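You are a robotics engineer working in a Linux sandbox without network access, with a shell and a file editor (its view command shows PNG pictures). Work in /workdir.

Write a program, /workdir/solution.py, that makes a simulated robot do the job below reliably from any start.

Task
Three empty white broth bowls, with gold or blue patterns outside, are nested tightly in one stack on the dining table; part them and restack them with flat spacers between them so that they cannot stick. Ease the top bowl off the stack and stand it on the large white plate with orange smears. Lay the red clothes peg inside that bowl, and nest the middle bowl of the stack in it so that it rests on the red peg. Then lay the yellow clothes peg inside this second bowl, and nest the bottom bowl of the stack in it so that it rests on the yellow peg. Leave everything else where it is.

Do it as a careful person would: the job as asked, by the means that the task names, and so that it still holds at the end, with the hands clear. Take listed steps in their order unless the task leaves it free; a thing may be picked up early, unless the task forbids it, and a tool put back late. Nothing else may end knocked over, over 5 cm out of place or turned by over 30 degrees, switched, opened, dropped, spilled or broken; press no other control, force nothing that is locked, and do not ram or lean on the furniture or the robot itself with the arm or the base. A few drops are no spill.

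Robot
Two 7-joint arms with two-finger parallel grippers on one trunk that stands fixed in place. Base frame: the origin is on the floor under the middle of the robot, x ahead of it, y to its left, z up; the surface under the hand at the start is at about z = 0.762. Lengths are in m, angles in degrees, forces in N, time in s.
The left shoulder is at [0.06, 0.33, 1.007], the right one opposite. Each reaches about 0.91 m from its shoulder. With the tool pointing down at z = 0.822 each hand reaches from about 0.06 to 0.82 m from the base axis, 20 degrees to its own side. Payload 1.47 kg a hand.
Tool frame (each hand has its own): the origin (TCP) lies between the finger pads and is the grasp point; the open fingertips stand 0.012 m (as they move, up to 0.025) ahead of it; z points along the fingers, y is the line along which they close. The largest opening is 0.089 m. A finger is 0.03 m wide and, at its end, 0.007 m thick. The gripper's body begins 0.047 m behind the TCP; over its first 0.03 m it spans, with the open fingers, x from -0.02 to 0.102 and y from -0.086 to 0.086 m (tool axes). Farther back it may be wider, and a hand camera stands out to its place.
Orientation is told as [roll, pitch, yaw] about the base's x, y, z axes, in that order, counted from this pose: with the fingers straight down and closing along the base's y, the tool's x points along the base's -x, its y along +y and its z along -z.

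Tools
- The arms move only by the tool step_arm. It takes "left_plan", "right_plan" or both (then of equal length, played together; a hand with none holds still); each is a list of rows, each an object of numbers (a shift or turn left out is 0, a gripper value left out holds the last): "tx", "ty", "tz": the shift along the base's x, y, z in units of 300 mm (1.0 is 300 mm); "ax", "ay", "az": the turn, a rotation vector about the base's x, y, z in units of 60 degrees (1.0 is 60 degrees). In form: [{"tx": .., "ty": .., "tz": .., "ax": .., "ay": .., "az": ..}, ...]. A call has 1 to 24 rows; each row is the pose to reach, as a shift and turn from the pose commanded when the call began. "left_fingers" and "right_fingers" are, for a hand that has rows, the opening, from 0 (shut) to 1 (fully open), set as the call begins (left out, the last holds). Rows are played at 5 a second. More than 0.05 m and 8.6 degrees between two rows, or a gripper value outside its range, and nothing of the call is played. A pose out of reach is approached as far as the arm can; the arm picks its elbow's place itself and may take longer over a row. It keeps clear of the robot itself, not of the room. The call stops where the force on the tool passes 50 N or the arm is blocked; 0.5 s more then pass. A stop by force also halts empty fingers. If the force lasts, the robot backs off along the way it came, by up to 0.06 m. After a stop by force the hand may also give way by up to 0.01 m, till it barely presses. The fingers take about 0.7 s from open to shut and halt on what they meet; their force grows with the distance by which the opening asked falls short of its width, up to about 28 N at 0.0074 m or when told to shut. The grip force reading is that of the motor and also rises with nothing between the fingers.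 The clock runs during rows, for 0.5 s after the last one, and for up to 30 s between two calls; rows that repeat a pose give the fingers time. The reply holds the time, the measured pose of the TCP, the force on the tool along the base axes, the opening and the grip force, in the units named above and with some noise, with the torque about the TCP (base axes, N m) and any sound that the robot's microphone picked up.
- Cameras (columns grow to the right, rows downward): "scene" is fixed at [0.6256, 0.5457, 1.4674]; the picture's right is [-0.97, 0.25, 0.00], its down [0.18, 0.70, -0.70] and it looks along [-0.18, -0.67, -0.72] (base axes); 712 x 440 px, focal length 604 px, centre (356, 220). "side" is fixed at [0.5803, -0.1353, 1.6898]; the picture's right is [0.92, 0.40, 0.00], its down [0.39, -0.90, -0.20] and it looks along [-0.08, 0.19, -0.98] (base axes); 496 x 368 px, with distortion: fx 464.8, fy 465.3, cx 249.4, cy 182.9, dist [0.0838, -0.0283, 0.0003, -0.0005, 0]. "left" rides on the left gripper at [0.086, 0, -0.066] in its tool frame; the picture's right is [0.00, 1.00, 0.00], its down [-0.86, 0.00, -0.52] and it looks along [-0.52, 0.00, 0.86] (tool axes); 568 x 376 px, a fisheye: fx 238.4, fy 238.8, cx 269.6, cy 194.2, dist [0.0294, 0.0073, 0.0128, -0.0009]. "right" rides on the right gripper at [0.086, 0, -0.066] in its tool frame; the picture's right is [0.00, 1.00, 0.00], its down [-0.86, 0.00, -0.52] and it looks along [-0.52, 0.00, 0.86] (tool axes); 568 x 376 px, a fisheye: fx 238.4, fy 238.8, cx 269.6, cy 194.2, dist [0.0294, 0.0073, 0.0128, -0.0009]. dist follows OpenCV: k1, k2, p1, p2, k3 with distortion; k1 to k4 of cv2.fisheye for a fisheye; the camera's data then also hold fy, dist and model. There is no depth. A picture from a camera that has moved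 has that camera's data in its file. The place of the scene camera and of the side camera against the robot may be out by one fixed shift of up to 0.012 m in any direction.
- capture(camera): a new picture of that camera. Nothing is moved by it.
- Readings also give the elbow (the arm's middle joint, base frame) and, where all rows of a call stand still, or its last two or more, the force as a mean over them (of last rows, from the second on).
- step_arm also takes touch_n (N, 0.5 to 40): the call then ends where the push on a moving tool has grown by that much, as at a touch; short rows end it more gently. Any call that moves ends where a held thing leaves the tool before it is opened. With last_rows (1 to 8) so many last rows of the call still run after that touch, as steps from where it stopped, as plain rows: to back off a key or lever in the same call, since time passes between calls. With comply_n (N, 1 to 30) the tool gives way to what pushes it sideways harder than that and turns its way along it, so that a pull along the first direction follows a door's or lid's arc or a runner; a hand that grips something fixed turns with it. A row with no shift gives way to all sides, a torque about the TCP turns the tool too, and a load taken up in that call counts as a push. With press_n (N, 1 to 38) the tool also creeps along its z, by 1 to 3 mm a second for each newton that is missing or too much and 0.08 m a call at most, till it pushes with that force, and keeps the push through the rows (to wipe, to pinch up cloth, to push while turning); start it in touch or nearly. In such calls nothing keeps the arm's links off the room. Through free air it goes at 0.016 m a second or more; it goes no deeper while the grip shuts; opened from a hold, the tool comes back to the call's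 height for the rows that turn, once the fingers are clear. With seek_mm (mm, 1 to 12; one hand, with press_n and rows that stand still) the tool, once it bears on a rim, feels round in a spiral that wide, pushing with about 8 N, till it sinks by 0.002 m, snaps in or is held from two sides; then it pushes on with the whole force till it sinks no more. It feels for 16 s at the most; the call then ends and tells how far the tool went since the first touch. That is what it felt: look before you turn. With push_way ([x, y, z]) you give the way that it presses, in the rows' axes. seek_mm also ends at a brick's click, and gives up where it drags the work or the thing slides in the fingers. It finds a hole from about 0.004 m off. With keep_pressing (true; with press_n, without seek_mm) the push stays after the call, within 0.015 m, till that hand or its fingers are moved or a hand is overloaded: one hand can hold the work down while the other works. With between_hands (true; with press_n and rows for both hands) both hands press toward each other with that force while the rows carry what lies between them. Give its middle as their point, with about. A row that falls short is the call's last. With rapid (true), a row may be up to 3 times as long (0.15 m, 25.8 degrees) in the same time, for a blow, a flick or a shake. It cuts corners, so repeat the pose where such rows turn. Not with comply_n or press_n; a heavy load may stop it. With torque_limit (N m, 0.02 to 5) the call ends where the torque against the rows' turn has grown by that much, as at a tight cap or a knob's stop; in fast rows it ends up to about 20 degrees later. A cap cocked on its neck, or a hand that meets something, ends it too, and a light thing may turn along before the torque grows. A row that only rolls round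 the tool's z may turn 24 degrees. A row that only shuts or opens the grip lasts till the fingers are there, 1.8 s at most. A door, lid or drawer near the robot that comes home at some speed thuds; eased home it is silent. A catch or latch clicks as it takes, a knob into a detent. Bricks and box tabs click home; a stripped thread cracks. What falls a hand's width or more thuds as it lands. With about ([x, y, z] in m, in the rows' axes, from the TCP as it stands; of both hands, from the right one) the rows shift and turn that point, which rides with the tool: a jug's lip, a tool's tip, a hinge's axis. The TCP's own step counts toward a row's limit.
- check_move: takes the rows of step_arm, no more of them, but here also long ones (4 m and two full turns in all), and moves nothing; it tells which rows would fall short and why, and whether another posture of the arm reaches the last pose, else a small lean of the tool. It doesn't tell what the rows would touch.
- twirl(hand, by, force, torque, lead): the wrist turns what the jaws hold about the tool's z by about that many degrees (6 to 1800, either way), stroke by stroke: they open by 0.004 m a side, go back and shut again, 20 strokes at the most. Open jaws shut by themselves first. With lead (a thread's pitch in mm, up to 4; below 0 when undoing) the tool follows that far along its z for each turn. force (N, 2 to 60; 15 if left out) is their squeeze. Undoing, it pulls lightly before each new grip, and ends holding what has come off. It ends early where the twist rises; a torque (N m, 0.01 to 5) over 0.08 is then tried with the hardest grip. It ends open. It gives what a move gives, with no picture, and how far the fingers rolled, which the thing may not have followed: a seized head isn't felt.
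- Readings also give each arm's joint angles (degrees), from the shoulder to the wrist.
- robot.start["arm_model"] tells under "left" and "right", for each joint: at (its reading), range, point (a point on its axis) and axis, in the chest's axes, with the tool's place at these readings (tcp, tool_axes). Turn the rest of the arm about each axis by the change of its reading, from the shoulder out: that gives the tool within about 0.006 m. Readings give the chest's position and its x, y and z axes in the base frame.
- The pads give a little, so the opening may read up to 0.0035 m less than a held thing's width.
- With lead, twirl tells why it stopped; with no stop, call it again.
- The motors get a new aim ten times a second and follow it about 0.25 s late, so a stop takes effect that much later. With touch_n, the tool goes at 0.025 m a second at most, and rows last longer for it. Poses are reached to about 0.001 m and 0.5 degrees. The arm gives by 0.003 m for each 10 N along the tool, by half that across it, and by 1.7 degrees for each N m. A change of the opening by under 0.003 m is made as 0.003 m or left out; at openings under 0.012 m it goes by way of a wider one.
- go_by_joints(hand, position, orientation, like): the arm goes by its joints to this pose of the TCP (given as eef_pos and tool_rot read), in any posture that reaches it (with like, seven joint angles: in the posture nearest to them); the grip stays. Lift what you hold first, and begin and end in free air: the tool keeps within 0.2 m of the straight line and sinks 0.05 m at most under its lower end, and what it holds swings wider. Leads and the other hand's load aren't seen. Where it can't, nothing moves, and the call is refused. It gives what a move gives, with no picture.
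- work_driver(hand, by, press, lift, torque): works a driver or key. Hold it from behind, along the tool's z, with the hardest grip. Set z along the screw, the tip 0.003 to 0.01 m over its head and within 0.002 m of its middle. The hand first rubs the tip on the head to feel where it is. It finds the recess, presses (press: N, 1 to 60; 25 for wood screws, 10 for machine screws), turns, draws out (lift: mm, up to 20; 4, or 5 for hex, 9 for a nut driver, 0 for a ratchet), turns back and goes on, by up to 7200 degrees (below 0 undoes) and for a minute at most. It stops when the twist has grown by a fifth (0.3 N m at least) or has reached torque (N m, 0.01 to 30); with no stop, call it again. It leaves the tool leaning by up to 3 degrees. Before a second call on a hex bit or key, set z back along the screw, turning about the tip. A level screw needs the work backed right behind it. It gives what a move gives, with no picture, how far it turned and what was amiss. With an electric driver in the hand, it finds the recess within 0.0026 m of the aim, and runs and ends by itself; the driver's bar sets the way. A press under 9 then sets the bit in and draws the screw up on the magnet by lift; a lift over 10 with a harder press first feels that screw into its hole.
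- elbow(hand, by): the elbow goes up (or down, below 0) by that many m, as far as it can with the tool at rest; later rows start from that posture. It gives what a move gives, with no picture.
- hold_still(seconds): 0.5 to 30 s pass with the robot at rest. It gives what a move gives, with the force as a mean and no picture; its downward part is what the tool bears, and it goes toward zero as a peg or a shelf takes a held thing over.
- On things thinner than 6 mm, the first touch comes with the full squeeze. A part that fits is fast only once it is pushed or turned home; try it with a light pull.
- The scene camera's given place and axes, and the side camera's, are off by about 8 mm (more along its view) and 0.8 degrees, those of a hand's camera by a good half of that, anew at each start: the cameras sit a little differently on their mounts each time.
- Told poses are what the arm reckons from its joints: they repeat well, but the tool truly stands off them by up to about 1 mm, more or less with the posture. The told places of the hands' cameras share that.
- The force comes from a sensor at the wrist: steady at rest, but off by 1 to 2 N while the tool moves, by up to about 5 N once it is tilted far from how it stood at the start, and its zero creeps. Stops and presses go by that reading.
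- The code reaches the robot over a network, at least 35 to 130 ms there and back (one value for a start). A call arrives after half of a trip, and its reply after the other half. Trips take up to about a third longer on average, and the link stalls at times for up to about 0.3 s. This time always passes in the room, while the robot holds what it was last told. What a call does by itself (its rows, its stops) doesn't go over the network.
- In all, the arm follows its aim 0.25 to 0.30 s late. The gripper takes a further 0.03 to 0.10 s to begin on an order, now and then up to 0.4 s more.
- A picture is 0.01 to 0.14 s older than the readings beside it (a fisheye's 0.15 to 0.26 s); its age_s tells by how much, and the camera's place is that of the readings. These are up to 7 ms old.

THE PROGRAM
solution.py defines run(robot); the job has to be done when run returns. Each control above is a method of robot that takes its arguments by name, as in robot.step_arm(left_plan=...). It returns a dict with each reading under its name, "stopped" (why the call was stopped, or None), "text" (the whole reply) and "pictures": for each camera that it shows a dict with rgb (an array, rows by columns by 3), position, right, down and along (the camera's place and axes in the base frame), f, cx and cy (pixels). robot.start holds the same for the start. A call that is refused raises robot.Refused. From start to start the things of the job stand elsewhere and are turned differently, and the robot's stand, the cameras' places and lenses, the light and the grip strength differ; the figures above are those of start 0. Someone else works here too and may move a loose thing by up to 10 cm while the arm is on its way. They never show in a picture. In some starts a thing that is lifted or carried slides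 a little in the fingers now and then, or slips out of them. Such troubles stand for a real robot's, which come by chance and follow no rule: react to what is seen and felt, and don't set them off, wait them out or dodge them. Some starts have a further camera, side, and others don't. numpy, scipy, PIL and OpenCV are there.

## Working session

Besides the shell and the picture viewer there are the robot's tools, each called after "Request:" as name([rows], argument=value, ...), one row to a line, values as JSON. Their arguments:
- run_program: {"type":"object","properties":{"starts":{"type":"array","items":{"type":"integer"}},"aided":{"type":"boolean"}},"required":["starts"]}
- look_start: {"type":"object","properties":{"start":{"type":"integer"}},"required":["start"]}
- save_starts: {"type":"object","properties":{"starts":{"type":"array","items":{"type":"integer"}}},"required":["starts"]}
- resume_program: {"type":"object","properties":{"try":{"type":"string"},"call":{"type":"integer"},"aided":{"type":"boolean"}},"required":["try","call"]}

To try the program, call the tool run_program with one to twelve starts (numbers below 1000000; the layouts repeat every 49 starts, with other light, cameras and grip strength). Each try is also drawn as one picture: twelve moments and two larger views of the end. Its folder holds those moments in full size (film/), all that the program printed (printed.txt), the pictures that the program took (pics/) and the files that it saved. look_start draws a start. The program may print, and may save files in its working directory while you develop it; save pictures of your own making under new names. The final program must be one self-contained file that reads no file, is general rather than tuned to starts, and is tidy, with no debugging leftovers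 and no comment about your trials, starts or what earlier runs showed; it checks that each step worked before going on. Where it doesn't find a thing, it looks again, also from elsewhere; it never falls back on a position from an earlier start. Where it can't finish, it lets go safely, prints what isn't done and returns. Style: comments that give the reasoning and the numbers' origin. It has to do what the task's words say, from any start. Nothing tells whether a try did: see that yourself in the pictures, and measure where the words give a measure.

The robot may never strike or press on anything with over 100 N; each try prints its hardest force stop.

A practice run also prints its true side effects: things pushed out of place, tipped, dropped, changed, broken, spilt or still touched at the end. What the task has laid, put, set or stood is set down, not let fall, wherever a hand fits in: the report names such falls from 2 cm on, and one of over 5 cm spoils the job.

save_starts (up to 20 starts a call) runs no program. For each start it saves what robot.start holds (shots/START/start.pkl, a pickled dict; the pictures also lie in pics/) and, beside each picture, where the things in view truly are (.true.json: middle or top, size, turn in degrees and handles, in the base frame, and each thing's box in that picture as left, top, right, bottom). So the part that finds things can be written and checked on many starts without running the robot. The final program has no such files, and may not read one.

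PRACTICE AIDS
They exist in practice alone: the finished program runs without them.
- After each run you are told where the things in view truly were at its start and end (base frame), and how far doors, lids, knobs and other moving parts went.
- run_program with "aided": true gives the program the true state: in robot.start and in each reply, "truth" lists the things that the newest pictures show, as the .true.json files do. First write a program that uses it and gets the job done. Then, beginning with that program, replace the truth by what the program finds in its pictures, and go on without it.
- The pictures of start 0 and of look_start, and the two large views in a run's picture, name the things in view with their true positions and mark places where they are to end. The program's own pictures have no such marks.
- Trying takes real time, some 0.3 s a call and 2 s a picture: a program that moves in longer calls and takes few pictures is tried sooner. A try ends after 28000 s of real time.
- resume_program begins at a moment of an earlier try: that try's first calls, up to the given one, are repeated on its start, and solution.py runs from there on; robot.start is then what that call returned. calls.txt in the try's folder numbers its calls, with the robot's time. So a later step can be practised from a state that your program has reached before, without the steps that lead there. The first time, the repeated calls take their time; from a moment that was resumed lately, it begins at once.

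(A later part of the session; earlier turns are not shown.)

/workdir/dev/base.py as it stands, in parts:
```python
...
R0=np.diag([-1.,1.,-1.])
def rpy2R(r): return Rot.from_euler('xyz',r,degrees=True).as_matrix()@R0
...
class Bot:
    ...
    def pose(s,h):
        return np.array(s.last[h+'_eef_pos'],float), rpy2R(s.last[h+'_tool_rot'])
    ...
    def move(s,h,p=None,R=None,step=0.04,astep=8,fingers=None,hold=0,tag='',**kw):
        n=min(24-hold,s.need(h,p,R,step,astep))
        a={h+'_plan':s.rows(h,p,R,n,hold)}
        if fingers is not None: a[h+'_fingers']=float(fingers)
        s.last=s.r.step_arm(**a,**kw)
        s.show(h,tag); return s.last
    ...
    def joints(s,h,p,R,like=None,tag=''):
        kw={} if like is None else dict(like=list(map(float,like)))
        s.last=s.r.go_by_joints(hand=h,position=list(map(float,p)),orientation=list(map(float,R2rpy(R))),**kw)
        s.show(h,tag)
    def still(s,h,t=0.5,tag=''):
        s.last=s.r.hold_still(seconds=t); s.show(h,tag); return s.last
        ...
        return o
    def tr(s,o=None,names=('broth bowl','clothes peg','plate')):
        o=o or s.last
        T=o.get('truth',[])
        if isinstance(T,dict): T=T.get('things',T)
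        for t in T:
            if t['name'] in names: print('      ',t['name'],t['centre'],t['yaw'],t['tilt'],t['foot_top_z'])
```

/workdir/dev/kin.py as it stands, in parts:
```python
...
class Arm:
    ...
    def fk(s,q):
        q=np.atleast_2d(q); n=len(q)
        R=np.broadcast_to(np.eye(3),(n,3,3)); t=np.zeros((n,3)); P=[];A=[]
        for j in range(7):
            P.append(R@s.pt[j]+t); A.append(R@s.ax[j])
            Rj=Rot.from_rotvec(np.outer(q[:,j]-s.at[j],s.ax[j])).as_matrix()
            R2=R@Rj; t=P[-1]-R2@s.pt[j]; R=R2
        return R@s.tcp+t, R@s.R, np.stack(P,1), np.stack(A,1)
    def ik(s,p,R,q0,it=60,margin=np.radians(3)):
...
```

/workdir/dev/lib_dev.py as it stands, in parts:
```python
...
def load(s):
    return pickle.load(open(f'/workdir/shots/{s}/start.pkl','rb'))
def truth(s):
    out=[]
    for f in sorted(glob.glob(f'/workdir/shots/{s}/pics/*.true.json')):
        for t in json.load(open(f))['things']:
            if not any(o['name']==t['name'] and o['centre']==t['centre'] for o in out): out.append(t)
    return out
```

View /tmp/a.png

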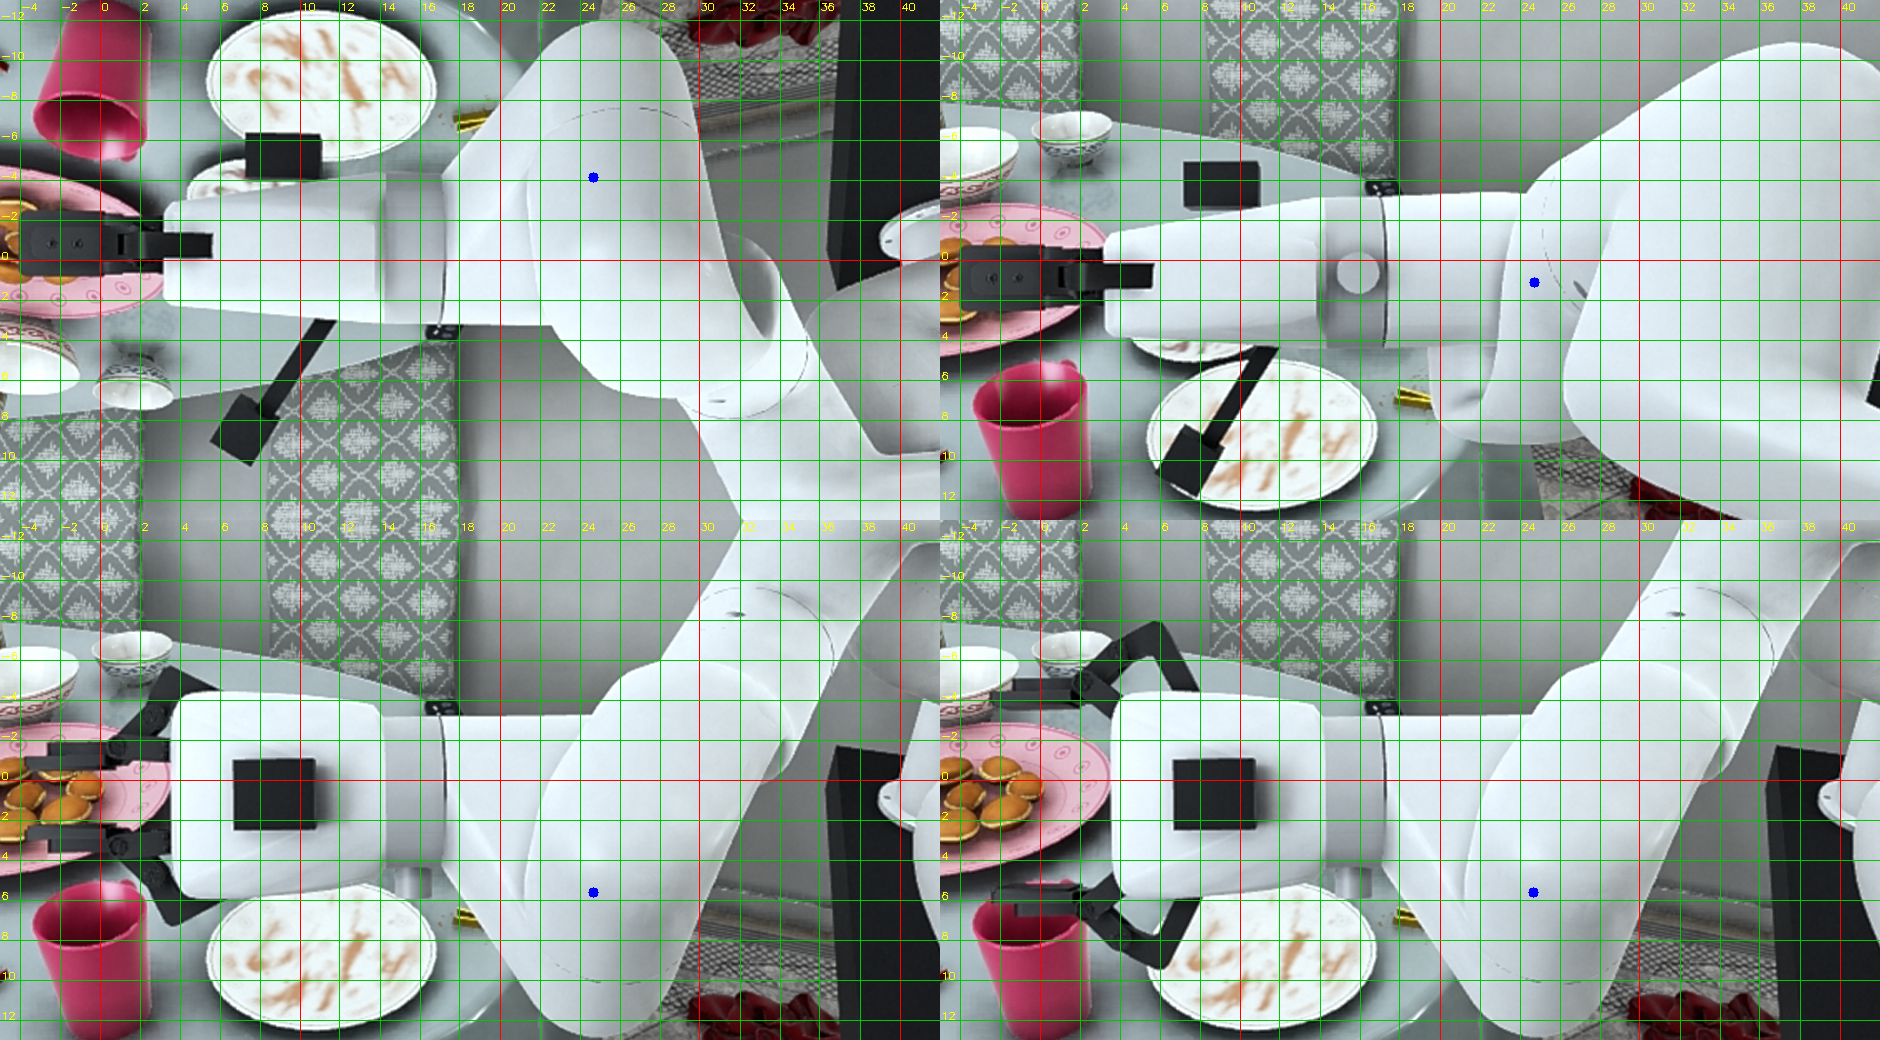

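```bash
cd /workdir; cat > dev/reach.py <<'E'
import sys; sys.path.insert(0,'dev')
from kin import *; from lib_dev import *
from base import *; from cam import *
np.set_printoptions(precision=3,suppress=True)
def boxpts(x,y,s,step=0.008):
    g=[np.linspace(a,b,max(2,int(np.ceil((b-a)/step))+1)) for a,b in (x,y,s)]
    P=np.stack(np.meshgrid(*g,indexing='ij'),-1)
    m=np.ones(P.shape[:3],bool); m[1:-1,1:-1,1:-1]=False
    return P[m]*[1,1,-1]
def hand_sdf(Q,w,box=True):
    # Q tool coords (...,3); signed distance to the boxes
    x,y,s=Q[...,0],np.abs(Q[...,1]),-Q[...,2]
    def B(x0,x1,y0,y1,s0,s1,rad=0,xx=x):
        d=np.stack([np.maximum(x0+rad-xx,xx-x1+rad),np.maximum(y0+rad-y,y-y1+rad),np.maximum(s0+rad-s,s-s1+rad)],-1)
        return np.linalg.norm(np.maximum(d,0),axis=-1)+np.minimum(d.max(-1),0)-rad
    hx=np.interp(s,[0.047,0.15],[0.023,0.0375])
    ds=[B(-hx,hx,-1,0.05,0.047,0.152,0.012), B(-.016,.016,w/2,w/2+0.016,-0.025,0.035), B(-.008,.008,-1,0.055+0.35*w,0.03,0.085),
        B(0.07,0.11,-1,0.016,0.05,0.105), B(0.03,0.08,-1,0.006,0.09,0.135)]
    if box: ds.append(B(-0.055,-0.03,-1,0.018,0.085,0.123))
    return np.min(ds,0)
def seg(Q,a,b):
    ab=b-a; t=np.clip(np.einsum('nmk,nk->nm',Q-a[:,None],ab)/np.einsum('nk,nk->n',ab,ab)[:,None],0,1)
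    return np.linalg.norm(Q-a[:,None]-t[...,None]*ab[:,None],axis=-1)
def mugpts(s):
    T=truth(s); pl=[t for t in T if t['name']=='plate'][0]
    rot=Rot.from_euler('z',pl['yaw']+90,degrees=True).as_matrix()[:2,:2]
    c=np.array(pl['centre'][:2])+rot@[0.1396,0.1212]; e=rot@[np.cos(np.radians(-80)),np.sin(np.radians(-80))]
    a=np.linspace(0,2*np.pi,24,endpoint=False)
    P=[np.c_[c[0]+r*np.cos(a),c[1]+r*np.sin(a),a*0+z] for r,z in ((0.042,0.867),(0.04,0.84),(0.038,0.81),(0.02,0.867))]
    P.append([[*(c+e*r),z] for r,z in ((0.05,0.857),(0.06,0.857),(0.07,0.855),(0.08,0.847),(0.081,0.83),(0.079,0.81))])
    return np.vstack(P)
if __name__=='__main__':
  for s in map(int,sys.argv[1:]):
    st=load(s); arm=Arm(st,'left'); T=truth(s); pg=[t for t in T if t['name']=='clothes peg']
    red=max(pg,key=lambda t:t['centre'][0]+t['centre'][1]); c=np.array(red['centre'][:2]); d=c-[0.06,0.33]; head=np.degrees(np.arctan2(d[1],d[0]))
    ax=np.array([np.cos(np.radians(red['yaw']+90)),np.sin(np.radians(red['yaw']+90))]); M=mugpts(s)
    G=np.stack(np.meshgrid([-0.028,0,0.028],np.arange(-60,61,6),np.arange(10,62,4),np.arange(-180,180,20),indexing='ij'),-1).reshape(-1,4)
    R=Rot.from_euler('ZYZ',np.c_[head+G[:,1],-G[:,2],G[:,3]+180],degrees=True).as_matrix()@R0
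    tip=np.c_[c+G[:,:1]*ax,np.full(len(G),0.766)]
    cor=np.array([[sx*0.015,sy*0.007,0.025] for sx in(-1,1) for sy in (-1,1)])
    W=np.einsum('nij,kj->nki',R,cor); low=W[np.arange(len(G)),W[...,2].argmin(1)]
    p=tip-low
    F=p-0.247*R[:,:,2]; v=F-arm.pt[0]; al=np.einsum('nk,nk->n',v,R[:,:,2]); pe=np.sqrt((v*v).sum(1)-al**2)
    ok=np.hypot(al,pe-0.076)<0.649
    G,R,p=G[ok],R[ok],p[ok]
    Q=np.einsum('nmk,nkj->nmj',M[None]-p[:,None],R)
    cl=hand_sdf(Q,0.0).min(1); cl2=hand_sdf(Q,0.0,False).min(1)
    ok=cl2>-0.03; G,R,p,cl,cl2=G[ok],R[ok],p[ok],cl[ok],cl2[ok]
    q0=np.radians(np.c_[-np.full(len(G),head),np.tile([70,0,150,0,40],(len(G),1)),G[:,3]*0])
    best=None
    for sg in (1,-1):
        q0[:,6]=np.radians(np.clip(sg*G[:,3],-170,170))
        q,e=arm.ik(p,R,q0,it=100); 
        if best is None: best=(q,e)
        else: m=e<best[1]; best[0][m]=q[m]; best[1][m]=e[m]
    q,e=best
    _,_,P,A=arm.fk(q); Mb=np.broadcast_to(M,(len(G),)+M.shape)
    z=R[:,:,2]
    ca=np.min([seg(Mb,p-0.15*z,p-0.26*z)-0.038,seg(Mb,p-0.19*z,P[:,4])-0.04,seg(Mb,P[:,4],P[:,4]+A[:,4]*0.25)-0.045],0).min(1)
    for nm,c_ in (('box',cl),('nobox',cl2)):
        tot=np.where(e<0.001,np.minimum(c_,ca),-1); i=tot.argmax()
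        print(s,nm,'D %.3f clear %.3f hand %.3f arm %.3f'%(np.linalg.norm(d),tot[i],c_[i],ca[i]),G[i],np.round(np.degrees(q[i])))
E
time python3 dev/reach.py 4 27 46 5 35 38 43 20 25 39 23 40 16 24 10 32 30 1 19 44 14
```

```text
4 box D 0.873 clear 0.014 hand 0.014 arm 0.027 [ -0.028  18.     42.    -20.   ] [ 15.  84.  -5.  27. -21.  32.  18.]
4 nobox D 0.873 clear 0.024 hand 0.024 arm 0.024 [ -0.028  24.     46.    -40.   ] [ 15.  85.  -1.  25. -37.  34.  15.]
27 box D 0.869 clear 0.019 hand 0.019 arm 0.026 [ -0.028 -30.     58.     60.   ] [-7. 93. 46. 23.  7. 29. -9.]
27 nobox D 0.869 clear 0.025 hand 0.025 arm 0.025 [ -0.028 -36.     58.    100.   ] [  4.  84. -11.  31.  80.  42.   9.]
46 box D 0.806 clear 0.020 hand 0.020 arm 0.055 [  0.028 -54.     58.     60.   ] [-12.  90.  43.  23.  17.  56. -30.]
46 nobox D 0.806 clear 0.027 hand 0.027 arm 0.040 [  0.028 -48.     42.     80.   ] [-6. 85. 28. 23. 13. 54.  8.]
5 box D 0.805 clear 0.033 hand 0.033 arm 0.068 [  0.028 -48.     58.     60.   ] [ -9.  74.   9.  46.  61.  49. -43.]
5 nobox D 0.805 clear 0.045 hand 0.045 arm 0.072 [  0.028 -48.     58.     80.   ] [ -6.  76.   1.  43.  69.  52. -23.]
35 box D 0.818 clear 0.050 hand 0.050 arm 0.085 [  0.028 -48.     58.     60.   ] [ -9.  79.   9.  38.  59.  50. -39.]
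35 nobox D 0.818 clear 0.063 hand 0.063 arm 0.089 [  0.028 -48.     58.     80.   ] [-19.  84.  39.  37.  24.  44. -10.]
38 box D 0.830 clear 0.015 hand 0.015 arm 0.032 [  0.028 -36.     58.     80.   ] [ -3.  82.  -2.  34.  72.  40. -13.]
38 nobox D 0.830 clear 0.032 hand 0.032 arm 0.032 [  0.028 -36.     54.     80.   ] [-13.  86.  38.  33.  15.  33.   7.]
43 box D 0.832 clear 0.013 hand 0.013 arm 0.029 [ -0.028  24.     42.    -60.   ] [ 20.  84. -20.  28.  -8.  34. -16.]
43 nobox D 0.832 clear 0.026 hand 0.026 arm 0.028 [ -0.028  24.     42.    -40.   ] [ 14.  82.   1.  29. -34.  36.  11.]
20 box D 0.814 clear 0.012 hand 0.012 arm 0.036 [-0.028 18.    34.     0.   ] [ 16.  84. -12.  23.  -4.  42.  28.]
20 nobox D 0.814 clear 0.029 hand 0.029 arm 0.033 [ -0.028  42.     54.    -80.   ] [ 27.  90. -40.  23. -13.  43.  -4.]
25 box D 0.817 clear 0.013 hand 0.013 arm 0.032 [ -0.028  24.     38.    -60.   ] [ 19.  82. -17.  29.  -6.  37. -22.]
25 nobox D 0.817 clear 0.026 hand 0.026 arm 0.028 [ -0.028  42.     58.    -80.   ] [ 29.  90. -42.  27. -17.  39.   1.]
39 box D 0.802 clear 0.015 hand 0.015 arm 0.043 [  -0.028   36.      34.    -160.   ] [  16.   83.  -20.   23.   -7.   51. -109.]
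39 nobox D 0.802 clear 0.035 hand 0.035 arm 0.042 [ -0.028  48.     54.    -80.   ] [ 25.  90. -40.  23. -15.  50.   2.]
23 box D 0.861 clear 0.033 hand 0.033 arm 0.061 [  0.028 -42.     58.     80.   ] [ -7.  81.  -1.  34.  70.  46. -16.]
23 nobox D 0.861 clear 0.052 hand 0.052 arm 0.059 [  0.028 -42.     54.     80.   ] [-6. 83. -4. 29. 65. 48. -8.]
40 box D 0.862 clear 0.046 hand 0.046 arm 0.078 [   0.028  -48.      58.    -140.   ] [-11.  89.  31.  22.  30.  49. 133.]
40 nobox D 0.862 clear 0.061 hand 0.061 arm 0.070 [  0.028 -42.     50.     80.   ] [-12.  85.  34.  30.  15.  41.   7.]
16 box D 0.832 clear 0.052 hand 0.052 arm 0.078 [ -0.028 -42.     58.     60.   ] [-16.  91.  42.  23.  17.  43. -21.]
16 nobox D 0.832 clear 0.065 hand 0.065 arm 0.072 [ -0.028 -48.     58.    100.   ] [-7. 83. -9. 30. 76. 55.  3.]
24 box D 0.848 clear 0.075 hand 0.075 arm 0.106 [  0.028 -42.     58.     60.   ] [ -9.  82.   7.  32.  60.  45. -33.]
24 nobox D 0.848 clear 0.093 hand 0.093 arm 0.110 [  0.028 -42.     58.     80.   ] [-18.  87.  41.  32.  20.  39.  -4.]
10 box D 0.817 clear 0.029 hand 0.029 arm 0.065 [ -0.028 -54.     58.     60.   ] [-12.  82.   9.  31.  56.  58. -39.]
10 nobox D 0.817 clear 0.042 hand 0.042 arm 0.070 [ -0.028 -54.     58.     80.   ] [-17.  90.  38.  23.  22.  56. -11.]
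32 box D 0.820 clear 0.031 hand 0.031 arm 0.073 [ -0.028 -54.     58.     80.   ] [-19.  83.  38.  39.  25.  49. -14.]
32 nobox D 0.820 clear 0.040 hand 0.040 arm 0.073 [ -0.028 -54.     58.     80.   ] [-19.  83.  38.  39.  25.  49. -14.]
30 box D 0.797 clear 0.053 hand 0.053 arm 0.100 [ -0.028  54.     58.    -80.   ] [ 38.  86. -38.  31. -24.  53.  13.]
30 nobox D 0.797 clear 0.053 hand 0.053 arm 0.100 [ -0.028  54.     58.    -80.   ] [ 38.  86. -38.  31. -24.  53.  13.]
1 box D 0.823 clear 0.071 hand 0.071 arm 0.111 [  0.028 -48.     58.     80.   ] [-18.  86.  39.  32.  23.  46.  -9.]
1 nobox D 0.823 clear 0.083 hand 0.083 arm 0.111 [  0.028 -48.     58.     80.   ] [-18.  86.  39.  32.  23.  46.  -9.]
19 box D 0.814 clear 0.057 hand 0.057 arm 0.089 [ -0.028 -48.     58.     60.   ] [-23.  83.  39.  39.  24.  43. -30.]
19 nobox D 0.814 clear 0.070 hand 0.070 arm 0.093 [ -0.028 -48.     58.     80.   ] [-11.  83.  -0.  31.  67.  55. -18.]
44 box D 0.802 clear 0.074 hand 0.074 arm 0.106 [ -0.028 -54.     58.     40.   ] [-18.  84.  37.  35.  25.  51. -53.]
44 nobox D 0.802 clear 0.091 hand 0.091 arm 0.105 [ -0.028 -60.     58.    100.   ] [-17.  86.  37.  30.  24.  59.   5.]
14 box D 0.814 clear 0.048 hand 0.048 arm 0.092 [  0.028 -60.     58.     80.   ] [ -9.  85.   2.  26.  61.  66. -20.]
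14 nobox D 0.814 clear 0.058 hand 0.058 arm 0.066 [ -0.028 -42.     54.     80.   ] [-10.  90.  38.  24.  15.  42.   4.]
real	3m12.248s
user	3m2.501s
sys	0m2.569s
```

```bash
cd /workdir; cat > dev/e4.py <<'E'
def things(b,name):
    T=b.last['truth']
    return [t for t in T if t['name']==name]
def brief(b):
    s=' '.join(f"B{np.round(np.array(t['centre'])*1000).astype(int).tolist()}t{t['tilt']}" for t in things(b,'broth bowl'))
    s+=' '+' '.join(f"P{np.round(np.array(t['centre'])*1000).astype(int).tolist()}y{t['yaw']:.0f}t{t['tilt']}" for t in things(b,'clothes peg'))
    s+=' '+' '.join(f"L{np.round(np.array(t['centre'])*1000).astype(int).tolist()}" for t in things(b,'plate'))
    return s.replace(', ',',')
def show(s,h,tag=''):
    L=s.last
    snd=[l for l in L['text'].split('\n') if not any(k in l for k in ('t: ','left_','right_','chest','joints allow','stopped in'))]
    print(f"{tag:8s} {L['t']:.0f} {h[0]} p={L[h+'_eef_pos']} F={L[h+'_wrist_force']} T={L[h+'_wrist_torque']} w={L[h+'_width']} g={L[h+'_grasp_force']} {(L['stopped'] or '')[:110]} {snd or ''} | {brief(s)}".replace(', ',','))
Bot.show=show
def bowl(b,i,depth):
    h='right'; R=rpy2R([20,0,0]); z=R[:,2]
    def rim():
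        t=things(b,'broth bowl')[i]; return np.array(t['centre'])+[0,-0.0765,0.0365]
    for k in range(3):
        r=rim(); b.move(h,r-z*0.07,R,fingers=0.3,tag='above')
        if np.linalg.norm(rim()-r)<0.002: break
    b.move(h,r+z*(depth-0.025),R,step=0.01,tag='down')
    b.move(h,fingers=0,hold=3,tag='grip')
    p=b.pose(h)[0]
    b.move(h,p+[0,0,0.02],R,step=0.004,hold=2,tag='lift')
    b.move(h,[p[0],p[1],0.945],R,step=0.015,tag='lift')
    for k in range(3):
        tgt=np.array(things(b,'plate')[0]['centre'] if i==0 else things(b,'broth bowl')[i-1]['centre'])
        off=b.pose(h)[0]-things(b,'broth bowl')[i]['centre']
        b.move(h,[tgt[0]+off[0],tgt[1]+off[1],0.952],R,step=0.02,tag='carry')
        if np.linalg.norm((tgt-things(b,'broth bowl')[i]['centre'])[:2])<0.003: break
    if b.last[h+'_width']<0.002: raise RuntimeError('lost')
    p=b.pose(h)[0]; zt=0.769+0.0365+0.0205*i+off[2]
    b.move(h,[p[0],p[1],zt+0.012],R,step=0.012,tag='lower')
    b.move(h,[p[0],p[1],zt-0.015],R,step=0.002,touch_n=3,tag='touch')
    b.move(h,fingers=0.3,hold=3,tag='open')
    b.move(h,b.pose(h)[0]-z*0.05,R,step=0.015,tag='away')
    b.move(h,[0.5,-0.25,0.98],R,tag='park')
def peg(b,i):
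    h='left'
    for k in range(3):
        t=things(b,'clothes peg')[i]; c=np.array(t['centre']); yaw=(t['yaw']+90+90)%180-90
        R=Rot.from_euler('z',yaw,degrees=True).as_matrix()@rpy2R([0,-12 if i==0 else 0,0]); 
        R=R@Rot.from_euler('z',180,degrees=True).as_matrix()
        z=R[:,2]
        b.joints(h,[c[0],c[1],0.92],R,tag='above')
        if np.linalg.norm(c-things(b,'clothes peg')[i]['centre'])<0.002: break
    tip=np.array([c[0],c[1],0.762])
    b.move(h,tip-0.024*z+[0,0,0.012],R,fingers=0.4,step=0.02,tag='down')
    b.move(h,tip-0.024*z+[0,0,-0.004],R,step=0.002,touch_n=2,tag='touch')
    b.move(h,b.pose(h)[0]+[0,0,0.0015],R)
    b.move(h,fingers=0,hold=3,tag='grip')
    p=b.pose(h)[0]
    b.move(h,[p[0],p[1],0.92],R,step=0.02,tag='lift')
    for k in range(3):
        tgt=np.array(things(b,'broth bowl')[i]['centre']); off=b.pose(h)[0]-things(b,'clothes peg')[i]['centre']
        b.move(h,[tgt[0]+off[0],tgt[1]+off[1],0.92],R,step=0.03,tag='carry')
        if np.linalg.norm((tgt-things(b,'clothes peg')[i]['centre'])[:2])<0.003: break
    if b.last[h+'_width']<0.002: raise RuntimeError('lost')
    p=b.pose(h)[0]; zt=tgt[2]-0.0365+0.016+off[2]
    b.move(h,[p[0],p[1],zt+0.012],R,step=0.015,tag='lower')
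    b.move(h,[p[0],p[1],zt-0.015],R,step=0.002,touch_n=1.5,tag='touch')
    b.move(h,fingers=0.28,hold=3,tag='open')
    b.move(h,[p[0],p[1],0.94],R,step=0.02,tag='away')
    b.move(h,[0.5,0.33,1.0],R,tag='park')
def run(robot):
    b=Bot(robot)
    b.move('left',[0.42,0.33,1.05],R0)
    try:
        bowl(b,0,0.009); peg(b,0); bowl(b,1,0.009); peg(b,1); bowl(b,2,0.016)
    except RuntimeError as e: print(e); b.still('left',2)
E
cat dev/base.py dev/e4.py > solution.py
```

```text
(no output)
```

Request:
run_program(starts=[0], aided=true)

```text
start 0: the program ran to its end; ended at 106 s after 56 calls; force stops 0; side effects: none; picture: runs/007_start0/film.png
truly, at the start (base frame, m): broth bowl middle [0.54, -0.12, 0.821], turned -90.0 degrees; plate middle [0.56, 0.105, 0.771], turned -90.0 degrees; clothes peg middle [0.742, 0.092, 0.766], turned -92.0 degrees; broth bowl middle [0.54, -0.12, 0.81], turned -90.0 degrees; clothes peg middle [0.43, 0.01, 0.766], turned -90.0 degrees; broth bowl middle [0.54, -0.12, 0.798], turned -90.0 degrees; remote power button middle [0.536, -0.28, 0.781], slid to -0.0 (shut 0.0, open 0.002); remote channel button middle [0.555, -0.316, 0.781], slid to -0.0 (shut 0.0, open 0.002); remote number one button middle [0.57, -0.348, 0.781], slid to -0.0 (shut 0.0, open 0.002); remote control middle [0.565, -0.335, 0.77], turned 28.0 degrees; remote number two button middle [0.58, -0.367, 0.781], slid to -0.0 (shut 0.0, open 0.002); remote number three button middle [0.589, -0.386, 0.781], slid to -0.0 (shut 0.0, open 0.002); saucer middle [0.685, -0.035, 0.771], turned -90.0 degrees; teaspoon middle [0.73, -0.119, 0.765], turned -20.0 degrees; mug middle [0.703, 0.207, 0.815], turned -80.0 degrees
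truly, at the end (base frame, m): broth bowl middle [0.559, 0.105, 0.802], turned -90.0 degrees; plate middle [0.56, 0.105, 0.771], turned -90.0 degrees; clothes peg middle [0.559, 0.105, 0.783], turned -91.0 degrees; broth bowl middle [0.559, 0.103, 0.824], turned -90.0 degrees; clothes peg middle [0.559, 0.103, 0.805], turned -90.0 degrees; broth bowl middle [0.469, -0.053, 0.798], turned -90.0 degrees; saucer middle [0.685, -0.035, 0.771], turned -90.0 degrees; mug middle [0.703, 0.207, 0.815], turned -80.0 degrees; teaspoon middle [0.73, -0.119, 0.765], turned -20.0 degrees; baursak middle [0.898, -0.006, 0.782], turned -103.0 degrees; baursak middle [0.91, -0.06, 0.78], turned -51.0 degrees; baursak middle [0.932, 0.037, 0.781], turned -154.0 degrees; baursak middle [0.96, -0.02, 0.78], turned -70.0 degrees; platter middle [0.96, -0.02, 0.777], turned -90.0 degrees; baursak middle [0.96, -0.084, 0.78], turned 0.0 degrees; baursak middle [0.988, 0.037, 0.78], turned 154.0 degrees
truly, parts that move: remote power button slides from 0 (shut) to 2 (open) mm: -0 at the start, -0 to -0 on the way, -0 at the end; remote channel button slides from 0 (shut) to 2 (open) mm: -0 at the start, -0 to -0 on the way, -0 at the end; remote number one button slides from 0 (shut) to 2 (open) mm: -0 at the start, -0 to -0 on the way, -0 at the end; remote number two button slides from 0 (shut) to 2 (open) mm: -0 at the start, -0 to -0 on the way, -0 at the end; remote number three button slides from 0 (shut) to 2 (open) mm: -0 at the start, -0 to -0 on the way, -0 at the end
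1] F=[0.3,0.0,0.0] T=[0.01,0.04,-0.01] w=0.0248 g=0.1   | B[559,105,802]t0 B[559,103,824]t1 B[540,-120,798]t0 P[559,105,783]y-91t0 P[559,103,805]y-90t0 L[560,105,771]
park     90 l p=[0.4998,0.33,0.9996] F=[0.5,0.0,-0.1] T=[0.01,0.07,0.0] w=0.0248 g=0.0   | B[559,105,802]t0 B[559,103,824]t1 B[540,-120,798]t0 P[559,105,783]y-91t0 P[559,103,805]y-90t0 L[560,105,771]
above    91 r p=[0.5398,-0.2202,0.9] F=[-0.2,-0.1,0.3] T=[0.0,-0.04,-0.02] w=0.0264 g=0.0   | B[559,105,802]t0 B[559,103,824]t1 B[540,-120,798]t0 P[559,105,783]y-91t0 P[559,103,805]y-90t0 L[560,105,771]
down     93 r p=[0.5403,-0.1994,0.8436] F=[0.0,0.0,-0.1] T=[-0.01,-0.01,0.01] w=0.0264 g=0.0   | B[559,105,802]t0 B[559,103,824]t1 B[469,-53,798]t0 P[559,105,783]y-91t0 P[559,103,805]y-90t0 L[560,105,771]
grip     94 r p=[0.5403,-0.1994,0.8436] F=[0.1,0.0,-0.1] T=[-0.01,0.0,0.01] w=0.0 g=20.3   | B[559,105,802]t0 B[559,103,824]t1 B[469,-53,798]t0 P[559,105,783]y-91t0 P[559,103,805]y-90t0 L[560,105,771]
lift     96 r p=[0.5401,-0.2003,0.8635] F=[0.0,0.1,-0.4] T=[0.0,0.0,0.01] w=0.0 g=20.8   | B[559,105,802]t0 B[559,103,824]t1 B[469,-53,798]t0 P[559,105,783]y-91t0 P[559,103,805]y-90t0 L[560,105,771]
lift     98 r p=[0.5406,-0.1989,0.9447] F=[-0.2,-0.1,-0.6] T=[0.01,-0.03,-0.01] w=0.0 g=20.1   | B[559,105,802]t0 B[559,103,824]t1 B[469,-53,798]t0 P[559,105,783]y-91t0 P[559,103,805]y-90t0 L[560,105,771]
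carry    101 r p=[0.6305,-0.0431,0.9518] F=[0.1,0.3,-0.7] T=[-0.01,-0.02,0.0] w=0.0 g=20.5   | B[559,105,802]t0 B[559,103,824]t1 B[469,-53,798]t0 P[559,105,783]y-91t0 P[559,103,805]y-90t0 L[560,105,771]
carry    103 r p=[0.6761,0.0362,0.9517] F=[-0.8,0.1,0.1] T=[-0.04,-0.13,-0.04] w=0.0 g=20.7  ['right hand out of reach,approached as far as the arm can: row 6 (row 6: joint 1 at its end (1 is at the shoulder); short by 0.017 m and 0.0 degrees)'] | B[559,105,802]t0 B[559,103,824]t1 B[469,-53,798]t0 P[559,105,783]y-91t0 P[559,103,805]y-90t0 L[560,105,771]
carry    104 r p=[0.6766,0.0367,0.9516] F=[0.0,0.1,-0.3] T=[0.0,-0.02,0.0] w=0.0 g=20.6  ['right hand out of reach,approached as far as the arm can: row 1 (row 1: joint 1 at its end (1 is at the shoulder); short by 0.017 m and 0.0 degrees)'] | B[559,105,802]t0 B[559,103,824]t1 B[469,-53,798]t0 P[559,105,783]y-91t0 P[559,103,805]y-90t0 L[560,105,771]
lost
         106 l p=[0.4998,0.3301,0.9996] F=[0.2,0.2,0.1] T=[-0.03,0.02,-0.01] w=0.0248 g=0.0   | B[559,105,802]t0 B[559,103,824]t1 B[469,-53,798]t0 P[559,105,783]y-91t0 P[559,103,805]y-90t0 L[560,105,771]
```

```bash
cd /workdir; cut -c1-260 runs/007_start0/printed.txt | head -52
```

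```text
         2 l p=[0.4195,0.3298,1.0493] F=[0.0,-0.4,-0.2] T=[0.05,0.01,0.01] w=0.0888 g=0.1   | B[540,-120,821]t0 B[540,-120,810]t0 B[540,-120,798]t0 P[742,92,766]y-92t0 P[430,10,766]y-90t0 L[560,105,771]
above    3 r p=[0.5397,-0.219,0.9243] F=[-0.3,0.3,0.0] T=[-0.06,-0.06,-0.02] w=0.0268 g=0.0   | B[540,-120,821]t0 B[540,-120,810]t0 B[540,-120,798]t0 P[742,92,766]y-92t0 P[430,10,766]y-90t0 L[560,105,771]
down     5 r p=[0.5399,-0.2029,0.8718] F=[0.0,-0.6,0.2] T=[0.06,-0.01,0.02] w=0.0268 g=0.1   | B[540,-120,821]t0 B[540,-120,810]t0 B[540,-120,798]t0 P[742,92,766]y-92t0 P[430,10,766]y-90t0 L[560,105,771]
grip     7 r p=[0.5396,-0.2027,0.8713] F=[-0.7,1.0,0.0] T=[-0.05,0.0,0.06] w=0.0076 g=27.8   | B[540,-120,821]t1 B[540,-120,810]t0 B[540,-120,798]t0 P[742,92,766]y-92t0 P[430,10,766]y-90t0 L[560,105,771]
lift     9 r p=[0.5402,-0.2032,0.8918] F=[0.3,-0.2,-2.5] T=[-0.21,0.03,0.01] w=0.0076 g=28.1   | B[540,-121,841]t1 B[540,-120,810]t0 B[540,-120,798]t0 P[742,92,766]y-92t0 P[430,10,766]y-90t0 L[560,105,771]
lift     10 r p=[0.5397,-0.2031,0.9451] F=[-0.1,-0.6,-2.6] T=[-0.17,-0.04,-0.01] w=0.0076 g=28.2   | B[540,-121,894]t1 B[540,-120,810]t0 B[540,-120,798]t0 P[742,92,766]y-92t0 P[430,10,766]y-90t0 L[560,105,771]
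carry    14 r p=[0.5601,0.0228,0.9518] F=[-0.1,0.1,-2.6] T=[-0.23,-0.01,0.01] w=0.0076 g=27.5   | B[559,105,900]t1 B[540,-120,810]t0 B[540,-120,798]t0 P[742,92,766]y-92t0 P[430,10,766]y-90t0 L[560,105,771]
lower    15 r p=[0.5599,0.0232,0.8687] F=[0.1,-0.1,-2.3] T=[-0.22,0.01,0.01] w=0.0076 g=28.1   | B[559,105,817]t0 B[540,-120,810]t0 B[540,-120,798]t0 P[742,92,766]y-92t0 P[430,10,766]y-90t0 L[560,105,771]
touch    18 r p=[0.5598,0.0231,0.8539] F=[-0.1,0.0,-1.4] T=[-0.18,-0.03,0.0] w=0.0076 g=27.8 stopped in row 10 (right hand): the force on the tool changed by as much as was asked; the commanded pose now   | B[559,105,803]t0 B[540,-120,810]t0 B[540,-120,798]t0 
open     20 r p=[0.5597,0.0231,0.8538] F=[0.1,0.0,-0.3] T=[0.01,0.0,0.01] w=0.0264 g=0.0   | B[559,105,802]t0 B[540,-120,810]t0 B[540,-120,798]t0 P[742,92,766]y-92t0 P[430,10,766]y-90t0 L[560,105,771]
away     21 r p=[0.5602,0.0063,0.9008] F=[-0.4,-0.2,-0.5] T=[0.04,-0.06,-0.03] w=0.0264 g=0.1   | B[559,105,802]t0 B[540,-120,810]t0 B[540,-120,798]t0 P[742,92,766]y-92t0 P[430,10,766]y-90t0 L[560,105,771]
park     23 r p=[0.4995,-0.2508,0.9799] F=[-0.2,-0.2,-0.1] T=[0.01,-0.03,0.0] w=0.0264 g=0.2   | B[559,105,802]t0 B[540,-120,810]t0 B[540,-120,798]t0 P[742,92,766]y-92t0 P[430,10,766]y-90t0 L[560,105,771]
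above    27 l p=[0.7422,0.0918,0.9193] F=[0.8,-0.1,0.3] T=[0.01,0.12,0.0] w=0.0888 g=0.1   | B[559,105,802]t0 B[540,-120,810]t0 B[540,-120,798]t0 P[742,92,766]y-92t0 P[430,10,766]y-90t0 L[560,105,771]
down     29 l p=[0.7375,0.0924,0.799] F=[0.5,0.1,0.7] T=[-0.01,0.08,-0.01] w=0.0356 g=0.0   | B[559,105,802]t0 B[540,-120,810]t0 B[540,-120,798]t0 P[742,92,766]y-92t0 P[430,10,766]y-90t0 L[560,105,771]
touch    31 l p=[0.7361,0.0918,0.7894] F=[0.6,0.2,0.6] T=[0.0,0.08,0.0] w=0.0352 g=0.1 stopped in row 7 (left hand): the force on the tool changed by as much as was asked; the commanded pose now li  | B[559,105,802]t0 B[540,-120,810]t0 B[540,-120,798]t0 P[742,
         32 l p=[0.7363,0.0918,0.7905] F=[0.3,-0.3,0.4] T=[0.05,0.06,0.0] w=0.0352 g=0.0   | B[559,105,802]t0 B[540,-120,810]t0 B[540,-120,798]t0 P[742,92,766]y-92t0 P[430,10,766]y-90t0 L[560,105,771]
grip     33 l p=[0.7366,0.0927,0.7907] F=[0.3,-0.1,0.4] T=[0.01,0.05,0.0] w=0.014 g=27.9   | B[559,105,802]t0 B[540,-120,810]t0 B[540,-120,798]t0 P[742,93,767]y-91t0 P[430,10,766]y-90t0 L[560,105,771]
lift     35 l p=[0.7366,0.0925,0.92] F=[0.6,0.0,-0.2] T=[0.02,0.08,0.0] w=0.014 g=28.0   | B[559,105,802]t0 B[540,-120,810]t0 B[540,-120,798]t0 P[742,93,896]y-92t0 P[430,10,766]y-90t0 L[560,105,771]
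carry    37 l p=[0.5529,0.1045,0.9207] F=[0.8,0.3,0.3] T=[-0.02,0.15,-0.01] w=0.014 g=28.2   | B[559,105,802]t0 B[540,-120,810]t0 B[540,-120,798]t0 P[558,104,896]y-92t0 P[430,10,766]y-90t0 L[560,105,771]
lower    39 l p=[0.5536,0.1051,0.8171] F=[0.3,0.1,0.5] T=[0.0,0.05,0.0] w=0.014 g=28.1   | B[559,105,802]t0 B[540,-120,810]t0 B[540,-120,798]t0 P[559,105,793]y-92t0 P[430,10,766]y-90t0 L[560,105,771]
touch    41 l p=[0.5538,0.1046,0.8075] F=[0.8,-0.4,0.8] T=[0.02,0.07,0.01] w=0.014 g=28.4 stopped in row 7 (left hand): the force on the tool changed by as much as was asked; the commanded pose now li  | B[559,105,802]t0 B[540,-120,810]t0 B[540,-120,798]t0 P[5
open     43 l p=[0.5535,0.1037,0.8077] F=[0.4,-0.1,0.3] T=[0.01,0.06,0.0] w=0.0248 g=0.0   | B[559,105,802]t0 B[540,-120,810]t0 B[540,-120,798]t0 P[559,105,784]y-92t0 P[430,10,766]y-90t0 L[560,105,771]
away     45 l p=[0.5534,0.1051,0.9408] F=[0.6,-0.3,0.6] T=[0.05,0.1,0.0] w=0.0248 g=0.1   | B[559,105,802]t0 B[540,-120,810]t0 B[540,-120,798]t0 P[559,105,784]y-92t0 P[430,10,766]y-90t0 L[560,105,771]
park     47 l p=[0.4987,0.3294,0.9985] F=[0.4,0.0,0.3] T=[0.03,0.09,0.0] w=0.0248 g=0.0   | B[559,105,802]t0 B[540,-120,810]t0 B[540,-120,798]t0 P[559,105,784]y-92t0 P[430,10,766]y-90t0 L[560,105,771]
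above    48 r p=[0.5396,-0.2204,0.9119] F=[0.6,0.3,0.1] T=[-0.05,0.06,0.03] w=0.0264 g=0.0   | B[559,105,802]t0 B[540,-120,810]t0 B[540,-120,798]t0 P[559,105,784]y-92t0 P[430,10,766]y-90t0 L[560,105,771]
down     50 r p=[0.5399,-0.2026,0.8614] F=[0.2,0.1,-0.2] T=[-0.02,0.01,0.02] w=0.0264 g=0.0   | B[559,105,802]t0 B[540,-120,810]t0 B[540,-120,798]t0 P[559,105,784]y-92t0 P[430,10,766]y-90t0 L[560,105,771]
grip     51 r p=[0.5398,-0.2026,0.8615] F=[0.0,-0.2,-0.1] T=[-0.02,0.0,0.01] w=0.0076 g=28.1   | B[559,105,802]t0 B[540,-120,810]t0 B[540,-120,798]t0 P[559,105,784]y-92t0 P[430,10,766]y-90t0 L[560,105,771]
lift     53 r p=[0.5403,-0.2027,0.8815] F=[0.1,-0.4,-2.8] T=[-0.17,0.0,0.02] w=0.0076 g=28.2   | B[559,105,802]t0 B[540,-120,830]t0 B[540,-120,798]t0 P[559,105,784]y-92t0 P[430,10,766]y-90t0 L[560,105,771]
lift     55 r p=[0.5399,-0.2021,0.9461] F=[-0.1,-0.1,-3.0] T=[-0.2,-0.02,-0.01] w=0.0076 g=28.2   | B[559,105,802]t0 B[540,-120,894]t0 B[540,-120,798]t0 P[559,105,784]y-92t0 P[430,10,766]y-90t0 L[560,105,771]
carry    58 r p=[0.5588,0.0223,0.9507] F=[0.2,0.0,-2.6] T=[-0.24,0.03,0.01] w=0.0076 g=28.1   | B[559,105,802]t0 B[559,104,898]t0 B[540,-120,798]t0 P[559,105,784]y-92t0 P[430,10,766]y-90t0 L[560,105,771]
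lower    60 r p=[0.5583,0.0233,0.8903] F=[-0.1,-0.5,-2.7] T=[-0.13,-0.01,0.0] w=0.0076 g=27.6   | B[559,105,802]t0 B[558,105,837]t1 B[540,-120,798]t0 P[559,105,784]y-92t0 P[430,10,766]y-90t0 L[560,105,771]
touch    62 r p=[0.5589,0.0223,0.8771] F=[0.0,0.1,-1.6] T=[-0.12,-0.01,0.0] w=0.0076 g=28.2 stopped in row 9 (right hand): the force on the tool changed by as much as was asked; the commanded pose now l  | B[559,105,802]t0 B[559,104,824]t1 B[540,-120,798]t0 P[
open     64 r p=[0.5589,0.0223,0.877] F=[0.1,0.0,-0.1] T=[0.01,0.01,0.01] w=0.0264 g=0.0   | B[559,105,802]t0 B[559,103,824]t1 B[540,-120,798]t0 P[559,105,783]y-91t1 P[430,10,766]y-90t0 L[560,105,771]
away     65 r p=[0.5589,0.0054,0.9239] F=[0.3,-0.1,0.2] T=[0.0,0.03,0.01] w=0.0264 g=0.1   | B[559,105,802]t0 B[559,103,824]t1 B[540,-120,798]t0 P[559,105,783]y-91t1 P[430,10,766]y-90t0 L[560,105,771]
park     67 r p=[0.5,-0.2494,0.9801] F=[-0.2,0.5,0.0] T=[-0.07,-0.04,-0.02] w=0.0264 g=0.1   | B[559,105,802]t0 B[559,103,824]t1 B[540,-120,798]t0 P[559,105,783]y-91t1 P[430,10,766]y-90t0 L[560,105,771]
above    69 l p=[0.431,0.0121,0.9211] F=[0.1,-0.1,0.3] T=[0.01,0.01,-0.01] w=0.0248 g=0.1   | B[559,105,802]t0 B[559,103,824]t1 B[540,-120,798]t0 P[559,105,783]y-91t1 P[430,10,766]y-90t0 L[560,105,771]
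down     72 l p=[0.4289,0.0074,0.7973] F=[0.3,0.2,0.3] T=[-0.02,0.04,0.0] w=0.036 g=0.0   | B[559,105,802]t0 B[559,103,824]t1 B[540,-120,798]t0 P[559,105,783]y-91t1 P[430,10,766]y-90t0 L[560,105,771]
touch    74 l p=[0.4294,0.0091,0.787] F=[0.0,0.0,0.4] T=[0.01,0.0,-0.01] w=0.036 g=0.0 stopped in row 7 (left hand): the force on the tool changed by as much as was asked; the commanded pose now li  | B[559,105,802]t0 B[559,103,824]t1 B[540,-120,798]t0 P[559,1
         75 l p=[0.4296,0.0094,0.7878] F=[0.0,0.0,0.1] T=[0.0,-0.01,-0.01] w=0.036 g=0.1   | B[559,105,802]t0 B[559,103,824]t1 B[540,-120,798]t0 P[559,105,783]y-91t1 P[430,10,766]y-90t0 L[560,105,771]
grip     76 l p=[0.4296,0.0094,0.7878] F=[0.0,0.0,0.2] T=[0.01,-0.01,-0.01] w=0.014 g=28.0   | B[559,105,802]t0 B[559,103,824]t1 B[540,-120,798]t0 P[559,105,783]y-91t1 P[430,10,767]y-90t1 L[560,105,771]
lift     79 l p=[0.43,0.0097,0.9205] F=[-0.1,0.0,0.4] T=[0.0,-0.02,-0.01] w=0.014 g=28.0   | B[559,105,802]t0 B[559,103,824]t1 B[540,-120,798]t0 P[559,105,783]y-91t1 P[430,10,900]y-90t1 L[560,105,771]
carry    80 l p=[0.5583,0.1027,0.9196] F=[0.0,0.0,0.1] T=[0.0,-0.01,0.0] w=0.014 g=27.6   | B[559,105,802]t0 B[559,103,824]t1 B[540,-120,798]t0 P[559,105,783]y-91t1 P[559,103,899]y-90t1 L[560,105,771]
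lower    82 l p=[0.5585,0.1022,0.8359] F=[-0.1,0.0,-0.1] T=[0.01,-0.02,-0.01] w=0.014 g=28.4   | B[559,105,802]t0 B[559,103,824]t1 B[540,-120,798]t0 P[559,105,783]y-91t1 P[559,103,815]y-90t1 L[560,105,771]
touch    84 l p=[0.559,0.103,0.8267] F=[0.2,0.2,0.7] T=[-0.03,0.02,0.0] w=0.014 g=28.6 stopped in row 7 (left hand): the force on the tool changed by as much as was asked; the commanded pose now li  | B[559,105,802]t0 B[559,103,824]t0 B[540,-120,798]t0 P[559,1
open     86 l p=[0.5587,0.1021,0.8266] F=[0.3,0.2,0.1] T=[-0.03,0.04,-0.01] w=0.0248 g=0.0   | B[559,105,802]t0 B[559,103,824]t1 B[540,-120,798]t0 P[559,105,783]y-91t0 P[559,103,805]y-90t0 L[560,105,771]
away     88 l p=[0.5583,0.1031,0.9401] F=[0.3,0.0,0.0] T=[0.01,0.04,-0.01] w=0.0248 g=0.1   | B[559,105,802]t0 B[559,103,824]t1 B[540,-120,798]t0 P[559,105,783]y-91t0 P[559,103,805]y-90t0 L[560,105,771]
park     90 l p=[0.4998,0.33,0.9996] F=[0.5,0.0,-0.1] T=[0.01,0.07,0.0] w=0.0248 g=0.0   | B[559,105,802]t0 B[559,103,824]t1 B[540,-120,798]t0 P[559,105,783]y-91t0 P[559,103,805]y-90t0 L[560,105,771]
above    91 r p=[0.5398,-0.2202,0.9] F=[-0.2,-0.1,0.3] T=[0.0,-0.04,-0.02] w=0.0264 g=0.0   | B[559,105,802]t0 B[559,103,824]t1 B[540,-120,798]t0 P[559,105,783]y-91t0 P[559,103,805]y-90t0 L[560,105,771]
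down     93 r p=[0.5403,-0.1994,0.8436] F=[0.0,0.0,-0.1] T=[-0.01,-0.01,0.01] w=0.0264 g=0.0   | B[559,105,802]t0 B[559,103,824]t1 B[469,-53,798]t0 P[559,105,783]y-91t0 P[559,103,805]y-90t0 L[560,105,771]
grip     94 r p=[0.5403,-0.1994,0.8436] F=[0.1,0.0,-0.1] T=[-0.01,0.0,0.01] w=0.0 g=20.3   | B[559,105,802]t0 B[559,103,824]t1 B[469,-53,798]t0 P[559,105,783]y-91t0 P[559,103,805]y-90t0 L[560,105,771]
lift     96 r p=[0.5401,-0.2003,0.8635] F=[0.0,0.1,-0.4] T=[0.0,0.0,0.01] w=0.0 g=20.8   | B[559,105,802]t0 B[559,103,824]t1 B[469,-53,798]t0 P[559,105,783]y-91t0 P[559,103,805]y-90t0 L[560,105,771]
lift     98 r p=[0.5406,-0.1989,0.9447] F=[-0.2,-0.1,-0.6] T=[0.01,-0.03,-0.01] w=0.0 g=20.1   | B[559,105,802]t0 B[559,103,824]t1 B[469,-53,798]t0 P[559,105,783]y-91t0 P[559,103,805]y-90t0 L[560,105,771]
```

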